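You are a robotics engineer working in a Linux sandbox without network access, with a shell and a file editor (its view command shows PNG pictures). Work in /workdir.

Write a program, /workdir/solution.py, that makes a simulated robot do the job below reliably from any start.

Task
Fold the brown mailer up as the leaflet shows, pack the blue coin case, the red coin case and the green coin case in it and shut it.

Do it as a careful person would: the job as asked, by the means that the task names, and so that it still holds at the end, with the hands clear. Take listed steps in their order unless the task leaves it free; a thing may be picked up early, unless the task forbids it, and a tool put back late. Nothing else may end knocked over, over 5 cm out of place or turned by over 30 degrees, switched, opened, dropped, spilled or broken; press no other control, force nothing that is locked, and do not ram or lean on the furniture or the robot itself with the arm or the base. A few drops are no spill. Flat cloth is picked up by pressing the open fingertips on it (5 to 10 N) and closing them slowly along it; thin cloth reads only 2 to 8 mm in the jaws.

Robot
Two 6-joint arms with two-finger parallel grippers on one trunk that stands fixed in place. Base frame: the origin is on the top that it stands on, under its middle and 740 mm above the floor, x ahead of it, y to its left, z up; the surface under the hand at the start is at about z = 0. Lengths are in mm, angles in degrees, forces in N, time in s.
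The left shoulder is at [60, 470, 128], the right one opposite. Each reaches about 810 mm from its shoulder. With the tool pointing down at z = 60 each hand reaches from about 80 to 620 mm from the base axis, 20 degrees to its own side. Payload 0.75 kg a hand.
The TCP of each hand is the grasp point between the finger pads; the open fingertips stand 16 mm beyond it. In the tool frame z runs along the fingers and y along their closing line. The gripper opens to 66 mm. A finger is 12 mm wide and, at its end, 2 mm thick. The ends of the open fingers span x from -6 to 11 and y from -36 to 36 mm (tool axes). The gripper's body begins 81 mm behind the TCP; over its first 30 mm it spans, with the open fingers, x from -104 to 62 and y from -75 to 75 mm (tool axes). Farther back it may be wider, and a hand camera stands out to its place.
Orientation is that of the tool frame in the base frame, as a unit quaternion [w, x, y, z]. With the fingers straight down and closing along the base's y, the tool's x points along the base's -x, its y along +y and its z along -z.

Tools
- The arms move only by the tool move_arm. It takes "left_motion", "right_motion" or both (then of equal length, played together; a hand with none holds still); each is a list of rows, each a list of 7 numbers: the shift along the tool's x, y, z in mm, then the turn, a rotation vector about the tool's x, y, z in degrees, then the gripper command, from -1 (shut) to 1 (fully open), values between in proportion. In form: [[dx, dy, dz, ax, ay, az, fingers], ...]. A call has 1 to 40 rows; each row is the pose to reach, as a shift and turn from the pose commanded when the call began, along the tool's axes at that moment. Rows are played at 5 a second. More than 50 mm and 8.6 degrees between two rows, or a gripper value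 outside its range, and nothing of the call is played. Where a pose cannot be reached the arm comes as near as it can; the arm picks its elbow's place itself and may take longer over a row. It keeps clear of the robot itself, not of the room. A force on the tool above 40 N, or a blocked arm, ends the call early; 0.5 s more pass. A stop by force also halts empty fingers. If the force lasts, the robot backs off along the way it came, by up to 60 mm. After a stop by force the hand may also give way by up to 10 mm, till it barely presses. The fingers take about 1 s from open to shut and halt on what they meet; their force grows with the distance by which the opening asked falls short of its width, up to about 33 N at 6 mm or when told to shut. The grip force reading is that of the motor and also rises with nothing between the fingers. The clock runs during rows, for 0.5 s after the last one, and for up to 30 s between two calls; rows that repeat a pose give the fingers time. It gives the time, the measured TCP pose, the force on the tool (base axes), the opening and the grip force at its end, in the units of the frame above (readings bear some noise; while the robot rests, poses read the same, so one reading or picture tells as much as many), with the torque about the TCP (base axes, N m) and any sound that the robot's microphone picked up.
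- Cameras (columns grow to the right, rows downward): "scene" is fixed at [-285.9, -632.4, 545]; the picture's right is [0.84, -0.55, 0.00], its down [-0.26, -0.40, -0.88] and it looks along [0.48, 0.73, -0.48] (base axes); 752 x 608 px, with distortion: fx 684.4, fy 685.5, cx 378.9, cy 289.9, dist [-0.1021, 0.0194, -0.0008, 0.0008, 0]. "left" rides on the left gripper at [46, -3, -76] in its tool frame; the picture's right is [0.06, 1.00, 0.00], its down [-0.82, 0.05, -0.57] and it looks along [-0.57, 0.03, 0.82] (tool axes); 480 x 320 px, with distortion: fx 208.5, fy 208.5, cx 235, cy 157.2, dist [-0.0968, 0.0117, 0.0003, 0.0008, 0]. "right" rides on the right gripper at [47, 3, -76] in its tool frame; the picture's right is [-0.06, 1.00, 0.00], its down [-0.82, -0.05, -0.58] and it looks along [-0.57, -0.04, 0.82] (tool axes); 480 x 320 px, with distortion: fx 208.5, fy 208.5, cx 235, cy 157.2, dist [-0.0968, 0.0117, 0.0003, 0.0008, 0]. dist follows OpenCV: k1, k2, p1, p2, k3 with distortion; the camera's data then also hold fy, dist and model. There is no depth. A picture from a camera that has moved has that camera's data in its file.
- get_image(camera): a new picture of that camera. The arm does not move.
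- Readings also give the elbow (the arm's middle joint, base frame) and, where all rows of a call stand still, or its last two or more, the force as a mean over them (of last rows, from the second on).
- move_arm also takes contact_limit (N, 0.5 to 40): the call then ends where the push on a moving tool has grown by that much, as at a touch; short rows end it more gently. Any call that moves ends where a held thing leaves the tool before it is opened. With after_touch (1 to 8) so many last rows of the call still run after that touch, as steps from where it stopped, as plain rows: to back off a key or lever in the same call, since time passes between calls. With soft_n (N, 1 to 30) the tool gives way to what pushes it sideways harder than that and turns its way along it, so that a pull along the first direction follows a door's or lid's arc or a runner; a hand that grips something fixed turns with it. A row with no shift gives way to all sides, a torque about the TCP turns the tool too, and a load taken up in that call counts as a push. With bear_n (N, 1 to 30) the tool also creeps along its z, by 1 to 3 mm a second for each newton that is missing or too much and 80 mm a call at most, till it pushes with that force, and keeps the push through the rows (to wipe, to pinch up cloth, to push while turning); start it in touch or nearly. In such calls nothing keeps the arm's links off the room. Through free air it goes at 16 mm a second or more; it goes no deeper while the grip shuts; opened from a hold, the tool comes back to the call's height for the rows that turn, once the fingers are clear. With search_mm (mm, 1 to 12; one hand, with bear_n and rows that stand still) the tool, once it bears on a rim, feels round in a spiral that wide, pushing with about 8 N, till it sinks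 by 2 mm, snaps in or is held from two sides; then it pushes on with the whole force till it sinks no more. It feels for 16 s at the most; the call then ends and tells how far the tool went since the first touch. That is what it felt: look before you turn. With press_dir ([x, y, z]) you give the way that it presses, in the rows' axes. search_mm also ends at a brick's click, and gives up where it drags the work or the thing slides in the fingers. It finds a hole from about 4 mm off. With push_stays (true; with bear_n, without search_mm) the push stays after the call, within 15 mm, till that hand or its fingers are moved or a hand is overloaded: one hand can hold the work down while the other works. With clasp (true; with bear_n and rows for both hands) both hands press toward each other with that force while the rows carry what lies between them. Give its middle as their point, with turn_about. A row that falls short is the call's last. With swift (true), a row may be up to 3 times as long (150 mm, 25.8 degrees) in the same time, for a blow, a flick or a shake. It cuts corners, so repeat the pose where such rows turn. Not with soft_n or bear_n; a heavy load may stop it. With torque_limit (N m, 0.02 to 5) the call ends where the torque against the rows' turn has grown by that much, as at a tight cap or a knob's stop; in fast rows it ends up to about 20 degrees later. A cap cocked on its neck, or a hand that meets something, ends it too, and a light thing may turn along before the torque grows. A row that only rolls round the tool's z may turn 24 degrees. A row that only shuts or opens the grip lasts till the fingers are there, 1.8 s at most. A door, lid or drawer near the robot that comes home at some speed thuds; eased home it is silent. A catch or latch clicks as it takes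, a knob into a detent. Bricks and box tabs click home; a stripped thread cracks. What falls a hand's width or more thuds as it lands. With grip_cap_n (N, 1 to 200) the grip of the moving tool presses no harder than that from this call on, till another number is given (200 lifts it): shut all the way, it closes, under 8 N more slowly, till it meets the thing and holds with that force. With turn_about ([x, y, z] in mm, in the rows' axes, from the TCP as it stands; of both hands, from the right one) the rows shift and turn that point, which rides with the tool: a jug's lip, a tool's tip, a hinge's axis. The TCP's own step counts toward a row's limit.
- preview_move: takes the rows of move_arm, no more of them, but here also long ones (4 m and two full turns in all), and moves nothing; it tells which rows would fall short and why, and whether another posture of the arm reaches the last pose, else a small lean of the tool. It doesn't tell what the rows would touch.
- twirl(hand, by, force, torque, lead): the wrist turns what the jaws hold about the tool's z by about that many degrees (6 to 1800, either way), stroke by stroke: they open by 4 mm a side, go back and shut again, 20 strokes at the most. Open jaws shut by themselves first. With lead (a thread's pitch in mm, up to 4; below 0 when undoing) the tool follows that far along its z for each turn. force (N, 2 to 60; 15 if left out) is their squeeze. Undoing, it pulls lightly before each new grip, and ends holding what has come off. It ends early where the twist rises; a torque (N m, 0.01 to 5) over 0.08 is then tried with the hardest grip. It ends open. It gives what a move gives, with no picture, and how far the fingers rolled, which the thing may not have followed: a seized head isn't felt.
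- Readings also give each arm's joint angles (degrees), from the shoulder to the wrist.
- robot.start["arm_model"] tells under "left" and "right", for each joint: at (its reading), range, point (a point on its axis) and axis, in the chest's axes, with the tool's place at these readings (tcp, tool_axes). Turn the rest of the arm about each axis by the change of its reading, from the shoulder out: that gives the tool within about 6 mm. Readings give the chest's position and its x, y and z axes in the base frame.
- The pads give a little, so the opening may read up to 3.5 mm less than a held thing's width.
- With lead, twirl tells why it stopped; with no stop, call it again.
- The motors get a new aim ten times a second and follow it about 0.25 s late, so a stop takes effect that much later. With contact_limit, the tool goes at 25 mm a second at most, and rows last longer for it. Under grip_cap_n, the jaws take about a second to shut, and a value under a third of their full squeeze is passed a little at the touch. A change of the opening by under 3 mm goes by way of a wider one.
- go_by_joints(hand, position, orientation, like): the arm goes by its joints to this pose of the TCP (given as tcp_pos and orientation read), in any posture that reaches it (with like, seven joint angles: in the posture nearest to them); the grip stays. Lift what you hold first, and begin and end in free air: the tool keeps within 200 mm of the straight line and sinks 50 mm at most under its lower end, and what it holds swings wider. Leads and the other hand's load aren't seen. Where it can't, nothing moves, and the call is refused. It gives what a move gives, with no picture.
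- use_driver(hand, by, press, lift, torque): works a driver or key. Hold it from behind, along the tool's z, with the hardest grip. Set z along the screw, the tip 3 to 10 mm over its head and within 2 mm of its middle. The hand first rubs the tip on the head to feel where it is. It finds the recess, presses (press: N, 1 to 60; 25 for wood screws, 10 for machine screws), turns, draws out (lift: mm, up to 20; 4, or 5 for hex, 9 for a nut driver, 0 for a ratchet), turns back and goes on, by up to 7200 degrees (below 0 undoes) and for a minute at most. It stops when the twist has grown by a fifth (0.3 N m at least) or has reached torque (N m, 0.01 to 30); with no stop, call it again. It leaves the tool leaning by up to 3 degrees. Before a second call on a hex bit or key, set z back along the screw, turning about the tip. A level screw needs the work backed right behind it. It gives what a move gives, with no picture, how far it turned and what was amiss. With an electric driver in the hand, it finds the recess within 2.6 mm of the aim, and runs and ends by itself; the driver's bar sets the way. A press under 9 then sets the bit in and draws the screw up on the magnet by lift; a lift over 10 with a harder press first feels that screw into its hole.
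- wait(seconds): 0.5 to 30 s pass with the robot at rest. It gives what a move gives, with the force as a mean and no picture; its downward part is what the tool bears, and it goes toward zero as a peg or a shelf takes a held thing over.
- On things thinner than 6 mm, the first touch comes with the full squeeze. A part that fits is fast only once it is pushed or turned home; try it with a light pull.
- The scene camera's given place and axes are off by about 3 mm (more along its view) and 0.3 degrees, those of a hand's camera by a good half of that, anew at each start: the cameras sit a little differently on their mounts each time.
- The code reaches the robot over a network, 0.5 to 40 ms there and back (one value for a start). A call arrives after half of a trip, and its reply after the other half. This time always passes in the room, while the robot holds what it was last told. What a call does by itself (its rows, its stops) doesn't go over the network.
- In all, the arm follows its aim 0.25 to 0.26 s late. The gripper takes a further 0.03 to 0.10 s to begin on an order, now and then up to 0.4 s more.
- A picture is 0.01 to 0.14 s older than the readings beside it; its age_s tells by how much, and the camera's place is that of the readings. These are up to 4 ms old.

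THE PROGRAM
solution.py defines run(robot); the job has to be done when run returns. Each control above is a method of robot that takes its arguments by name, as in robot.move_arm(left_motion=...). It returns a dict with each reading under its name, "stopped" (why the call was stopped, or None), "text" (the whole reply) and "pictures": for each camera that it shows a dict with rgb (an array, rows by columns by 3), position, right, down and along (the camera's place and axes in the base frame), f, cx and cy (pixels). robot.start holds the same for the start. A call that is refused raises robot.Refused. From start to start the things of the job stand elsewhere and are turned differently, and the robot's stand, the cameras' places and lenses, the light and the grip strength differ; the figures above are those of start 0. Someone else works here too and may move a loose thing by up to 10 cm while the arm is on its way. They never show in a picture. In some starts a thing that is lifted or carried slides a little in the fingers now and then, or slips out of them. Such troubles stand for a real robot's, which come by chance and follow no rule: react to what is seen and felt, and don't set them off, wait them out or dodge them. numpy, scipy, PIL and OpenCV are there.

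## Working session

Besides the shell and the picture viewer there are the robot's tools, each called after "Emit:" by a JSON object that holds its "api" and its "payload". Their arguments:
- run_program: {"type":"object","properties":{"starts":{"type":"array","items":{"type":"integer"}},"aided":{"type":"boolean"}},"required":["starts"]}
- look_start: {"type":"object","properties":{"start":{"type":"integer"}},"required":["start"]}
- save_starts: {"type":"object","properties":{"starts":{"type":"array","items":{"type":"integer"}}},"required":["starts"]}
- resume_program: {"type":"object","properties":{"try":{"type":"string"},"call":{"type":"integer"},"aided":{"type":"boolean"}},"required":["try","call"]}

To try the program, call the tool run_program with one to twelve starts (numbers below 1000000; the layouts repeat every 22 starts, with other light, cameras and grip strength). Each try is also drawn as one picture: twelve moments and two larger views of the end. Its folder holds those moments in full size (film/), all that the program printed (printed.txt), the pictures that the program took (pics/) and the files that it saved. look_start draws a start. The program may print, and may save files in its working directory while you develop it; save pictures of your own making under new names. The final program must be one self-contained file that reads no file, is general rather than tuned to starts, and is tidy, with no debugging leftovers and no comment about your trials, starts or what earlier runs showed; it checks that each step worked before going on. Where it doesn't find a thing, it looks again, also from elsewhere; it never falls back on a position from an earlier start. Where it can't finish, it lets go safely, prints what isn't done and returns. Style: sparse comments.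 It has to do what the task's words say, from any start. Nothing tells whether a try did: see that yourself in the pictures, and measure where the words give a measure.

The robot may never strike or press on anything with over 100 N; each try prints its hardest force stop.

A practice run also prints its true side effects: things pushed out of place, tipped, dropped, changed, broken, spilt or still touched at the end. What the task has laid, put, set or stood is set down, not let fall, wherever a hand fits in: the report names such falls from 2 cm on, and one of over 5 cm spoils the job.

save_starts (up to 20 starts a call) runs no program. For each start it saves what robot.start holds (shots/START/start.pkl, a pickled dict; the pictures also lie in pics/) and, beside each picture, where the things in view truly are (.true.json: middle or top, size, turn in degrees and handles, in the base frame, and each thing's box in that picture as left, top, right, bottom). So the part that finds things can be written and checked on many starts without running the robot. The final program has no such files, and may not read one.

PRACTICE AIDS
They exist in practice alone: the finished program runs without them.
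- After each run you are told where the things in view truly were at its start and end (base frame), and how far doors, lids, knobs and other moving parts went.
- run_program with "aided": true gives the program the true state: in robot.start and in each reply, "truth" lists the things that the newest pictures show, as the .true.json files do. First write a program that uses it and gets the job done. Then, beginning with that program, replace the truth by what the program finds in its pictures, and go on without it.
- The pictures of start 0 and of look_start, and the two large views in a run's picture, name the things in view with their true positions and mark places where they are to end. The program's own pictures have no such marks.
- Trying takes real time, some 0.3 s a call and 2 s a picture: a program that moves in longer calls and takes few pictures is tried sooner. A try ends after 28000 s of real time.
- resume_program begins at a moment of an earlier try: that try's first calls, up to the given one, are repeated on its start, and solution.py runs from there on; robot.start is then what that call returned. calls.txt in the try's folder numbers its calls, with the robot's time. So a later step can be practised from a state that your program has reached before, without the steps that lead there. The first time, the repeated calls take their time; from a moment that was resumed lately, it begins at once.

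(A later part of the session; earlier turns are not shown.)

```bash
cd /workdir; cat src/eye.py; cat src/box.py; cat t24.py; cat src/par.py
```

```text
NAMES = list(PANELS)
BOX, PLACE, LEVEL, SCENE = np.arange(6), np.array([0, 1, 5]), np.array([2, 3, 4]), np.arange(6, 12)
ZERO, PLAY, MOUNT = ({hand: np.arange(6) + 12 + 18 * i + 6 * k for i, hand in enumerate(HANDS)} for k in range(3))
ANGLE = {name: 48 + i for i, name in enumerate(NAMES[1:])}
SIZE = 48 + len(ANGLE)

def lineage(name): return [] if name == 'base' else [name] + lineage(PANELS[name][0])

def edge_points():
    """Points along the blank's cuts and creases: panel, place, direction, outward normal, and whether it is a crease."""
    def inside(name, p): return cv2.pointPolygonTest(np.array(PANELS[name][3], np.float32), (float(p[0]), float(p[1])), False) > 0
    rows = []
    for i, (name, (parent, *_, outline)) in enumerate(PANELS.items()):
        for loop in [outline] + SLOTS * (name == 'base'):
            loop = np.array(loop, float)
            for a, b in zip(loop, np.roll(loop, -1, 0)):
                length = np.linalg.norm(b - a)
                if length < 7: continue
                t = (b - a) / length
                out = np.array([t[1], -t[0]])
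                hole = len(loop) == 4 and np.ptp(loop[:, 1]) < 5
                out = -out if (cv2.pointPolygonTest(np.float32(loop), tuple(map(float, (a + b) / 2 + out)), False) > 0) != hole else out
                for s in np.arange(2.5, length - 2, 2.5):
                    p = a + t * s
                    across = [n for n in NAMES if inside(n, p + .4 * out) and not hole]
                    if across in ([], [parent]): rows.append((i, *p, *t, *out, bool(across)))
    rows = np.array(rows, float)
    flat = lambda xy, z=0.: np.c_[xy, np.full(len(xy), z)]
    return rows[:, 0].astype(int), flat(rows[:, 1:3], CARD / 2), flat(rows[:, 3:5]), flat(rows[:, 5:7]), rows[:, 7] > 0

EDGES = edge_points()
MOVES = np.array([[n in lineage(name) for n in ANGLE] for name in NAMES])
SHEET = np.full((880, 880), -1, np.int16)
for i, name in enumerate(NAMES):
    cv2.fillPoly(SHEET, [np.int32(np.round((np.array(PANELS[name][3]) + [140, 220]) * 2))], i)

def visible_edges(angles, eye):
    """The edges that an eye at this place in the box's frame can see: panel, place, direction, and whether it is a mere line."""
    panel, point, along, out, crease = EDGES
    F = fold(angles)
    A, t = (np.array([F[n][k] for n in NAMES]) for k in (0, 1))
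    turn = lambda v: np.einsum('nij,nj->ni', A[panel], v)
    point, along, out, up = turn(point) + t[panel], turn(along), turn(out), A[panel][:, :, 2]
    parent = np.array([NAMES.index(PANELS[n][0] or n) for n in NAMES])[panel]
    up2 = np.where(crease[:, None], A[parent][:, :, 2], up)
    facing = lambda v: (v * (eye - point)).sum(1) / np.linalg.norm(eye - point, axis=1)
    middle = (up + up2) / np.linalg.norm(up + up2, axis=1, keepdims=True)
    half = (middle * up).sum(1)
    parts = []
    for s in (1, -1):
        a, b = facing(s * up) > 0, facing(np.where(crease[:, None], s * up2, out)) > 0
        show = np.where(crease & ((s > 0) | (half > .97)), a & b, a | b)
        spot = point + s * middle * CARD / 2 / (np.maximum(half, .5) if s > 0 else np.ones_like(half))[:, None]
        parts.append([v[show] for v in (panel, parent * crease + panel * ~crease, spot, along, crease & (half > .97))])
    panel, other, point, along, line = map(np.concatenate, zip(*parts))
    clear = point[:, 2] > -12
    for i in range(len(NAMES)):
        e, q = (eye - t[i]) @ A[i], (point - t[i]) @ A[i]
        for z in (.2, CARD - .2):
            with np.errstate(all='ignore'):
                k = (z - q[:, 2]) / (e[2] - q[:, 2])
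            k = np.where((k > 0) & (k < 1), k, 0)
            cell = np.clip(np.round((q[:, :2] + k[:, None] * (e - q)[:, :2] + [140, 220]) * 2), 0, 879).astype(int)
            clear &= ~((k > 0) & (SHEET[cell[:, 1], cell[:, 0]] == i) & (panel != i) & (other != i))
    return panel[clear], point[clear], along[clear], line[clear]

class Shot:
    """A picture, with the readings that belong to it and the mask of what the robot hides."""
    def __init__(self, name, picture, reading):
        self.name, self.cam = name, Cam(picture)
        rgb = cv2.GaussianBlur(self.cam.rgb.astype(np.float32), (0, 0), .8)
        r, g, b = np.moveaxis(np.log(rgb + 12), 2, 0)
        self.tone = np.dstack([(r + g + b) / 3, 1.6 * (r - b), 2.5 * (g - (r + b) / 2)])
        dark = (rgb.max(2) < 48) | ((r - b < .2) & (np.abs(r - g) < .12) & (rgb.max(2) < 130))
        block, fingers = np.ones((7, 7) if name in HANDS else (5, 5)), np.zeros(dark.shape, np.uint8)
        if name in HANDS:
            p, R = np.array(reading[name + '_tcp_pos']), q2R(reading[name + '_orientation'])
            self.q = read_joints(reading, name)
            self.mount = R.T @ (self.cam.p - p), R.T @ self.cam.C
            for s in (1, -1):
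                uv = self.cam.project((FINGER + [0, reading[name + '_finger_gap'] / 2, 0]) * [1, s, 1], *self.mount)
                cv2.fillPoly(fingers, [np.int32(np.r_[uv, [[240 + 900 * s, uv[-1, 1] + 20], [240 + 900 * s, 900], [2 * uv[0, 0] - uv[1, 0], 900]]])], 1)
        self.unhidden, self.free = (cv2.erode(1 - hidden, block, borderValue=0).astype(np.float32)
                                    for hidden in (fingers, fingers | cv2.morphologyEx(dark.astype(np.uint8), cv2.MORPH_OPEN, block)))

    def peaks(self, uv, along, line, width, reach):
        """For each point, where up to five likely edges cross its normal, and how clear they are."""
        normal = along[:, ::-1] * [1, -1]
        off = np.arange(-reach - 8, reach + 8.1, .5 if reach < 12 else 1)
        step = off[1] - off[0]
        grid = uv[:, None, None] + normal[:, None, None] * off[:, None, None] + along[:, None, None] * np.arange(-6, 7, 2)[:, None]
        gx, gy = np.moveaxis(grid.reshape(len(uv), -1, 2).astype(np.float32), 2, 0)
        strip = cv2.remap(self.tone, gx, gy, cv2.INTER_LINEAR, borderMode=cv2.BORDER_REPLICATE).reshape(*grid.shape[:3], 3).mean(2)
        free = cv2.remap(self.free, gx, gy, cv2.INTER_NEAREST).reshape(grid.shape[:3]).min(2)
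        step_edge = np.linalg.norm(gaussian_filter1d(strip, .8 / step, 1, order=1), axis=2) / step
        valley = [gaussian_filter1d(strip[..., 0], s / step, 1, order=2) * (s / step) ** 2 for s in (1.6, 3.2)]
        strength = np.where(line[:, None], np.where((width > 1.5)[:, None], valley[1], valley[0]) / .007, step_edge / .016)
        a, b, c = strength[:, :-2], strength[:, 1:-1], strength[:, 2:]
        worth = np.where((b > a) & (b >= c) & (b > 0) & (np.abs(off[1:-1]) <= reach), b * b / (b * b + 1) + .15 * np.tanh(b / 6), 0) * free[:, 1:-1]
        top = np.argsort(-worth, 1)[:, :5]
        pick = lambda v: np.take_along_axis(v, top, 1)
        return off[1:-1][top] + step * pick((a - c) / np.minimum(2 * (a - 2 * b + c), -1e-6)), pick(worth)

    def edginess(self, level):
        """For twelve directions, how clear an edge runs through each pixel."""
        slopes = [cv2.Sobel(self.tone, -1, *d) / 8 for d in ((1, 0), (0, 1))]
        for c, s in cs(np.arange(0, 180, 15)).T:
            stroke = cv2.line(np.zeros((13, 13), np.float32), *[(int(round(6 + k * c)), int(round(6 + k * s))) for k in (-6, 6)], 1)
            power = (cv2.filter2D(slopes[1] * c - slopes[0] * s, -1, stroke / stroke.sum()) ** 2).sum(2)
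            yield power / (power + level ** 2)

def scan(cam, maps, point, along, middle, yaw, steps, turns):
    """Scores an outline on a picture's edge maps at a grid of places. Gives score, x, y and yaw, the best first."""
    maps = np.pad(maps, ((0, 0), (1, 1), (1, 1)))
    shifts = np.array([(middle[0] + a, middle[1] + b, 0) for a in steps for b in steps])
    found = []
    for turn in yaw + turns:
        X = shifts[:, None] + point @ rz(turn).T
        uv = cam.project(X)
        d = cam.project(X + along @ rz(turn).T) - uv
        cell = np.clip(np.round(uv + 1), 0, [cam.w + 1, cam.h + 1]).astype(int)
        score = maps[np.round(np.arctan2(d[..., 1], d[..., 0]) * 12 / np.pi).astype(int) % 12, cell[..., 1], cell[..., 0]].mean(1)
        found += [(score[i], *shifts[i, :2], turn) for i in np.argsort(-score)[:12]]
    return np.array(sorted(found, reverse=True))

def twists(axes, points):
    return np.c_[np.cross(points, axes), axes] * np.pi / 180

def free_twists(axes, point):
    return np.r_[np.c_[axes, np.zeros((3, 3))], twists(axes, point)]

class Tracker:
    """A Kalman filter over the box's pose, its creases' angles, and the errors of the arms and cameras."""
    def __init__(self):
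        self.x, self.P = np.zeros(SIZE), np.zeros((SIZE, SIZE))
        self.rng = np.random.default_rng(0)
        self.doubt(SCENE, [3, 3, 4, .3, .3, .3])
        for hand in HANDS:
            self.doubt(ZERO[hand], ZERO_SPREAD)
            self.doubt(PLAY[hand], PLAY_SPREAD)
            self.doubt(MOUNT[hand], [1.2, 1.2, 1.8, .2, .2, .2])

    def doubt(self, index, spread): self.P[index, index] += np.square(spread)

    def expect(self, index, value, spread):
        self.x[index], self.P[index], self.P[:, index] = value, 0, 0
        self.doubt(index, spread)

    @staticmethod
    def box(x): return x[:3], vec2R([x[3], x[4], 0]) @ rz(x[5])

    @staticmethod
    def angles(x): return {name: x[i] for name, i in ANGLE.items()}

    def camera(self, shot, x):
        """The camera's pose, and how each part of the state moves it."""
        moves = np.zeros((SIZE, 6))
        if shot.name in HANDS:
            hand, index = shot.name, MOUNT[shot.name]
            points, axes, p, R = chain(hand, shot.q + x[ZERO[hand]] + x[PLAY[hand]])
            moves[ZERO[hand]] = moves[PLAY[hand]] = twists(axes, points)
            p, C = p + R @ shot.mount[0], R @ shot.mount[1]
        else:
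            index, p, C = SCENE, shot.cam.p, shot.cam.C
        moves[index] = free_twists(C.T, p)
        return p + C @ x[index[:3]], C @ vec2R(x[index[3:]]), moves

    def edges(self, shot, x):
        """Evenly spread points of the box's outline in a picture, and how the state shifts them across it."""
        p, C, moves = self.camera(shot, x)
        origin, B = self.box(x)
        panel, point, along, line = visible_edges(self.angles(x), (p - origin) @ B)
        point, along = point @ B.T + origin, along @ B.T
        uv = shot.cam.project(point, p, C)
        along = shot.cam.project(point + along, p, C) - uv
        size = np.linalg.norm(along, axis=1)
        cell = np.clip(uv, 0, [shot.cam.w - 1, shot.cam.h - 1]).astype(int)
        good = (shot.free[cell[:, 1], cell[:, 0]] > 0) & (size > .12) & (size < 9)
        good &= np.diff(np.floor(np.cumsum(2.5 * size * good) / 10), prepend=0) > 0
        panel, point, uv, line, along = panel[good], point[good], uv[good], line[good], (along / (size[:, None] + 1e-9))[good]
        normal = along[:, ::-1] * [1, -1]
        pull = np.stack([((shot.cam.project(point + e, p, C) - uv) * normal).sum(1) for e in np.eye(3) * .1], 1) * 10
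        moves = -moves
        moves[BOX] = free_twists(np.eye(3), origin)
        F = fold(self.angles(x))
        for name, i in ANGLE.items():
            parent, at, way, _ = PANELS[name]
            A, t = F[parent]
            moves[i] = twists((B @ A @ [way[1], -way[0], 0])[None], B @ (A @ [*at, CARD / 2] + t) + origin)
        J = np.c_[pull, np.cross(point, pull)] @ moves.T
        J[:, 48:] *= MOVES[panel]
        return uv, along, line, np.linalg.norm(pull, axis=1), J

    def match(self, J, at, worth, noise, mean, root, tries):
        """The change of state that best lays the outline on the edges found, with each point's weight."""
        U, S, V = np.linalg.svd(J @ root, full_matrices=False)
        keep = max(3, (S > .7).sum())
        A, basis, base = U[:, :keep] * S[:keep], root @ V[:keep].T, J @ mean
        wide = np.linalg.norm(A, axis=1)
        def shares(z, sigma):
            return worth * np.exp(-.5 * ((at - (base + z @ A.T)[..., None]) / sigma[:, None]) ** 2) * (noise / sigma)[:, None] ** .5
        def score(z, sigma): return TRUST * np.log1p(shares(z, sigma).sum(2) / CLUTTER).sum(1) - .5 * (z * z).sum(1)
        if tries:
            z = self.rng.normal(size=(tries, keep)) * np.where(np.arange(keep) < 7, 1.15, .3) * self.rng.uniform(.3, 1, (tries, 1)) ** .5
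            z = z[np.argsort(-score(z, np.hypot(noise, .22 * wide)))[:40]]
            ladder = np.hypot(noise, np.geomspace(.3, .02, 12)[:, None] * wide)
        else:
            z = (V[:keep] @ np.linalg.lstsq(root, -mean, rcond=1e-6)[0])[None]
            ladder = noise * np.geomspace(1.8, 1, 6)[:, None]
        for sigma in ladder:
            share = shares(z, sigma)
            share /= share.sum(2, keepdims=True) + CLUTTER
            weight = TRUST * share.sum(2) / sigma ** 2
            H = np.swapaxes(weight[..., None] * A, 1, 2) @ A + np.eye(keep)
            z = np.linalg.solve(H, ((TRUST * (share * (at - base[:, None])).sum(2) / sigma ** 2) @ A)[..., None])[..., 0]
        scores = score(z, noise)
        best = np.argmax(scores)
        return mean + basis @ z[best], share[best].sum(1), scores[best]

    def placed(self, shot):
        """The picture's camera, put where it most likely stood."""
        cam = copy.copy(shot.cam)
        cam.p, cam.C, _ = self.camera(shot, self.x)
        return cam

    def search(self, shot, guess, reach, turn):
        """The likeliest places of the box within this reach and turn of the supposed one."""
        x = self.x.copy()
        for index, value, _ in guess: x[index] = value
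        cam, (origin, B) = self.placed(shot), self.box(x)
        _, point, along, _ = visible_edges(self.angles(x), (cam.p - origin) @ B)
        if len(point) < 40: return []
        point, along = (v[::max(1, len(v) // 130)] for v in (point, along))
        middle, maps = point.mean(0) * [1, 1, 0], []
        for edge in shot.edginess(.016):
            near = cv2.dilate(edge * shot.free, cv2.getStructuringElement(cv2.MORPH_ELLIPSE, (7, 7))) * shot.free
            maps.append((near - cv2.blur(near, (45, 45)) / (cv2.blur(shot.free, (45, 45)) + 1e-3)) * shot.free)
        places = []
        for _, *place in scan(cam, maps, point - middle, along, origin + B @ middle, self.x[5], np.arange(-reach, reach + 1, 6.), np.arange(-turn, turn + 1, 3.)):
            if len(places) < 5 and all((np.abs(np.subtract(place, other)) > [13, 13, 7]).any() for other in places): places.append(place)
        return [np.r_[place[:2] - (rz(place[2]) @ middle)[:2], place[2]] for place in places]

    def fit(self, shots, start=None):
        """Fits the state to pictures. Gives a score, the state, its covariance, and how well each outline point matched."""
        x = self.x.copy() if start is None else start.copy()
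        w, V = np.linalg.eigh(self.P)
        root = V[:, w > 1e-7] * np.sqrt(w[w > 1e-7])
        for tries in (1200, 500, 0, 0) if start is None else (0, 0):
            parts = []
            for shot in shots:
                uv, along, line, width, J = self.edges(shot, x)
                if len(uv) < 3: continue
                reach = np.clip(np.percentile(2.6 * np.linalg.norm(J @ root, axis=1) + np.abs(J @ (self.x - x)), 85), 6, 40) if tries else 6
                parts.append((J, *shot.peaks(uv, along, line, width, int(reach)), np.hypot(.75, .45 * width)))
            if not parts: return -99, self.x, self.P, np.zeros(1)
            J, at, worth, noise = map(np.concatenate, zip(*parts))
            change, share, score = self.match(J, at, worth, noise, self.x - x, root, tries)
            x += change
        A = J @ root * np.sqrt(TRUST * share)[:, None] / noise[:, None]
        return score - .2 * len(share), x, root @ np.linalg.solve(A.T @ A + np.eye(A.shape[1]), root.T), share

    def best(self, shots, guesses):
        """The best of the fits that begin with each guess: a list of parts of the state, with their values and spreads.
        The first guess is the likeliest."""
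        x, P, fits = self.x, self.P, []
        for guess in guesses:
            self.x, self.P = x.copy(), P.copy()
            for part in guess: self.expect(*part)
            fits.append(self.fit(shots))
        self.x, self.P = x, P
        self.fits = fits  # dev
        return max(fits, key=lambda fit: fit[0] + 3 * (fit is fits[0]))

    def accept(self, fit, points=25):
        _, x, P, share = fit
        good = len(share) >= points and share.mean() > .45
        self.quality = len(share), share.mean()  # dev
        if good: self.x, self.P = x, P
        return good

    def locate(self, shots, reach, turn, guesses):
        """Looks for the box all over this reach and turn."""
        tries = [[*guess, (PLACE, place, [8, 8, 4])] for guess in guesses for shot in shots for place in self.search(shot, guess, reach, turn)]
        if not tries: return False
        start = self.best(shots, tries)[1]
        x, P = self.x.copy(), self.P.copy()
        self.expect(PLACE, start[PLACE], [60, 60, 30])
        for index, *_ in guesses[0]: self.expect(index, start[index], 8)
        if self.accept(self.fit(shots, start)): return True
        self.x, self.P = x, P
        return False

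def both(half): return half + [(u, -v) for u, v in half[::-1]]

def blank():
    """Each panel's parent, a point on its crease, the way out from it, and its outline, all on the flat blank.
    u runs toward the lid and v to the left of that."""
    notch = [(-112.3, 10), (-105, 7), (-102, 0.01)]
    panels = {
        'base': (None, None, None, both([(-55.5, 93.4), (55.5, 93.4)])),
        'front': ('base', (-55.5, 0), (-1, 0), both([(-55.5, 89.8), (-112.3, 89.8)] + notch)),
        'back': ('base', (55.5, 0), (1, 0), both([(55.5, 89.8), (113.4, 89.8)])),
        'lid': ('back', (113.4, 0), (1, 0), both([(113.4, 82), (221.1, 82)])),
        'tuck': ('lid', (221.1, 0), (1, 0), both([(221.1, 76.5), (255, 76.5), (266.5, 71.5), (272, 60)]))}
    for s in (1, -1):
        def add(name, parent, v, outline):
            panels[name, s] = (parent, (0, s * v), (0, s), [(a, s * b) for a, b in outline])
        ear = [(58.5, 89.8), (58.5, 137.7), (62, 141.2), (94, 141.2), (109, 116), (111, 89.8)]
        add('back ear', 'back', 89.8, ear)
        add('front ear', 'front', 89.8, [(-a, b) for a, b in ear])
        add('outer', 'base', 93.4, [(-56.8, 93.4), (-56.8, 151.2), (56.8, 151.2), (56.8, 93.4)])
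        add('top', ('outer', s), 151.2, [(-52.5, 151.2), (-52.5, 158.2), (52.5, 158.2), (52.5, 151.2)])
        add('inner', ('top', s), 158.2, [(-52.5, 158.2), (-50.5, 214), (-39, 214), (-38, 216.6), (-20, 216.6), (-19, 214),
                                         (19, 214), (20, 216.6), (38, 216.6), (39, 214), (50.5, 214), (52.5, 158.2)])
        add('wing', 'lid', 82, [(117, 82), (117.5, 90), (120, 96), (129.5, 108), (146, 120), (162.5, 132.3), (197.6, 132.3), (216, 82)])
    return panels

PANELS = blank()
CARD = 3.
SLOTS = [[(a * u, b * v) for u, v in ((17, 84.5), (41, 84.5), (41, 88.5), (17, 88.5))] for a in (1, -1) for b in (1, -1)]

def fold(angles):
    """For each panel, the turn and shift that take it from the flat blank to its place at these angles."""
    out = {}
    for name, (parent, at, way, _) in PANELS.items():
        if parent is None:
            out[name] = np.eye(3), np.zeros(3)
            continue
        A, t = out[parent]
        h = np.array([*at, CARD / 2])
        R = rot([way[1], -way[0], 0], angles.get(name, 0))
        out[name] = A @ R, t + A @ (h - R @ h)
    return out

def held(cam, lu=0, lv=0):
    """A hand that points down with its camera toward this bearing, then leans its wrist toward +u and +v."""
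    return vec2R([-lv, lu, 0]) @ rz(cam) @ np.diag([1., -1, -1])
import pickle,base64,sys,importlib.util,numpy as np
spec=importlib.util.spec_from_file_location('S','/workdir/runs/077_start145/solution.py'); S=importlib.util.module_from_spec(spec); spec.loader.exec_module(S)
def load(run):
    d=f'/workdir/runs/077_start{run}'; log=pickle.load(open(d+'/log.pkl','rb')); marks=pickle.load(open(d+'/marks.pkl','rb'))
    sn=pickle.loads(base64.b64decode(pickle.load(open(d+'/snap_shutting_the_lid.pkl','rb'))[2]))
    return log,marks,sn['tracker'][1]
def shot(log,n):
    name=log[n][1]['camera']; last=[r for k,_,r in log[:n] if k in('move_arm','wait','go_by_joints')][-1]
    return S.Shot(name,log[n][2]['pictures'][name],last)
cases={145:[(414,417,32),(442,445,34)],151:[(408,411,31),(436,439,32)],150:[(484,487,31)],152:[(419,422,17),(474,477,52)],144:[(423,426,77)],146:[(376,379,76)],148:[(435,438,81)]}
A=S.ANGLE
G=[[(A['lid'],l,7),(A['tuck'],t,7),(A['back'],87,3)] for l,t in((15,62),(33,66),(50,62),(76,97),(92,88))]
for run in map(int,sys.argv[1:]):
    log,marks,P=load(run)
    for top,side,true in cases[run]:
        sc=max(n for n in range(top) if log[n][0]=='get_image' and log[n][1]['camera']=='scene')
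        sh={'top':shot(log,top),'side':shot(log,side),'scene':shot(log,sc)}
        x=[m[2] for m in marks if m[0]==top][0]
        for combo in (['top'],['top','scene'],['side','scene'],['top','side'],['top','side','scene']):
            T=S.Tracker(); T.x,T.P=x.copy(),P.copy(); T.doubt(S.PLACE,[4,4,2])
            b=T.best([sh[c] for c in combo],G); a=T.angles(b[1])
            print(run,top,'true',true,'+'.join(combo).ljust(15),round(a['lid']),round(a['tuck']),[round(f[0]) for f in T.fits],len(b[3]),round(b[3].mean(),2),'' if abs(a['lid']-true)<9 else 'WRONG',flush=True)

HANDS = ('left', 'right')
ZERO_SPREAD = np.array([.8, .5, .7, 1.6, 1.3, 2.8])
PLAY_SPREAD = np.array([.1, .07, .13, .12, .2, .15])
TRUST, CLUTTER = .3, .25
FINGER = np.array([[-18, -1, -38], [-5, -1, 16], [10, -1, 16], [10, 2, 16], [18, 24, -36]])
```

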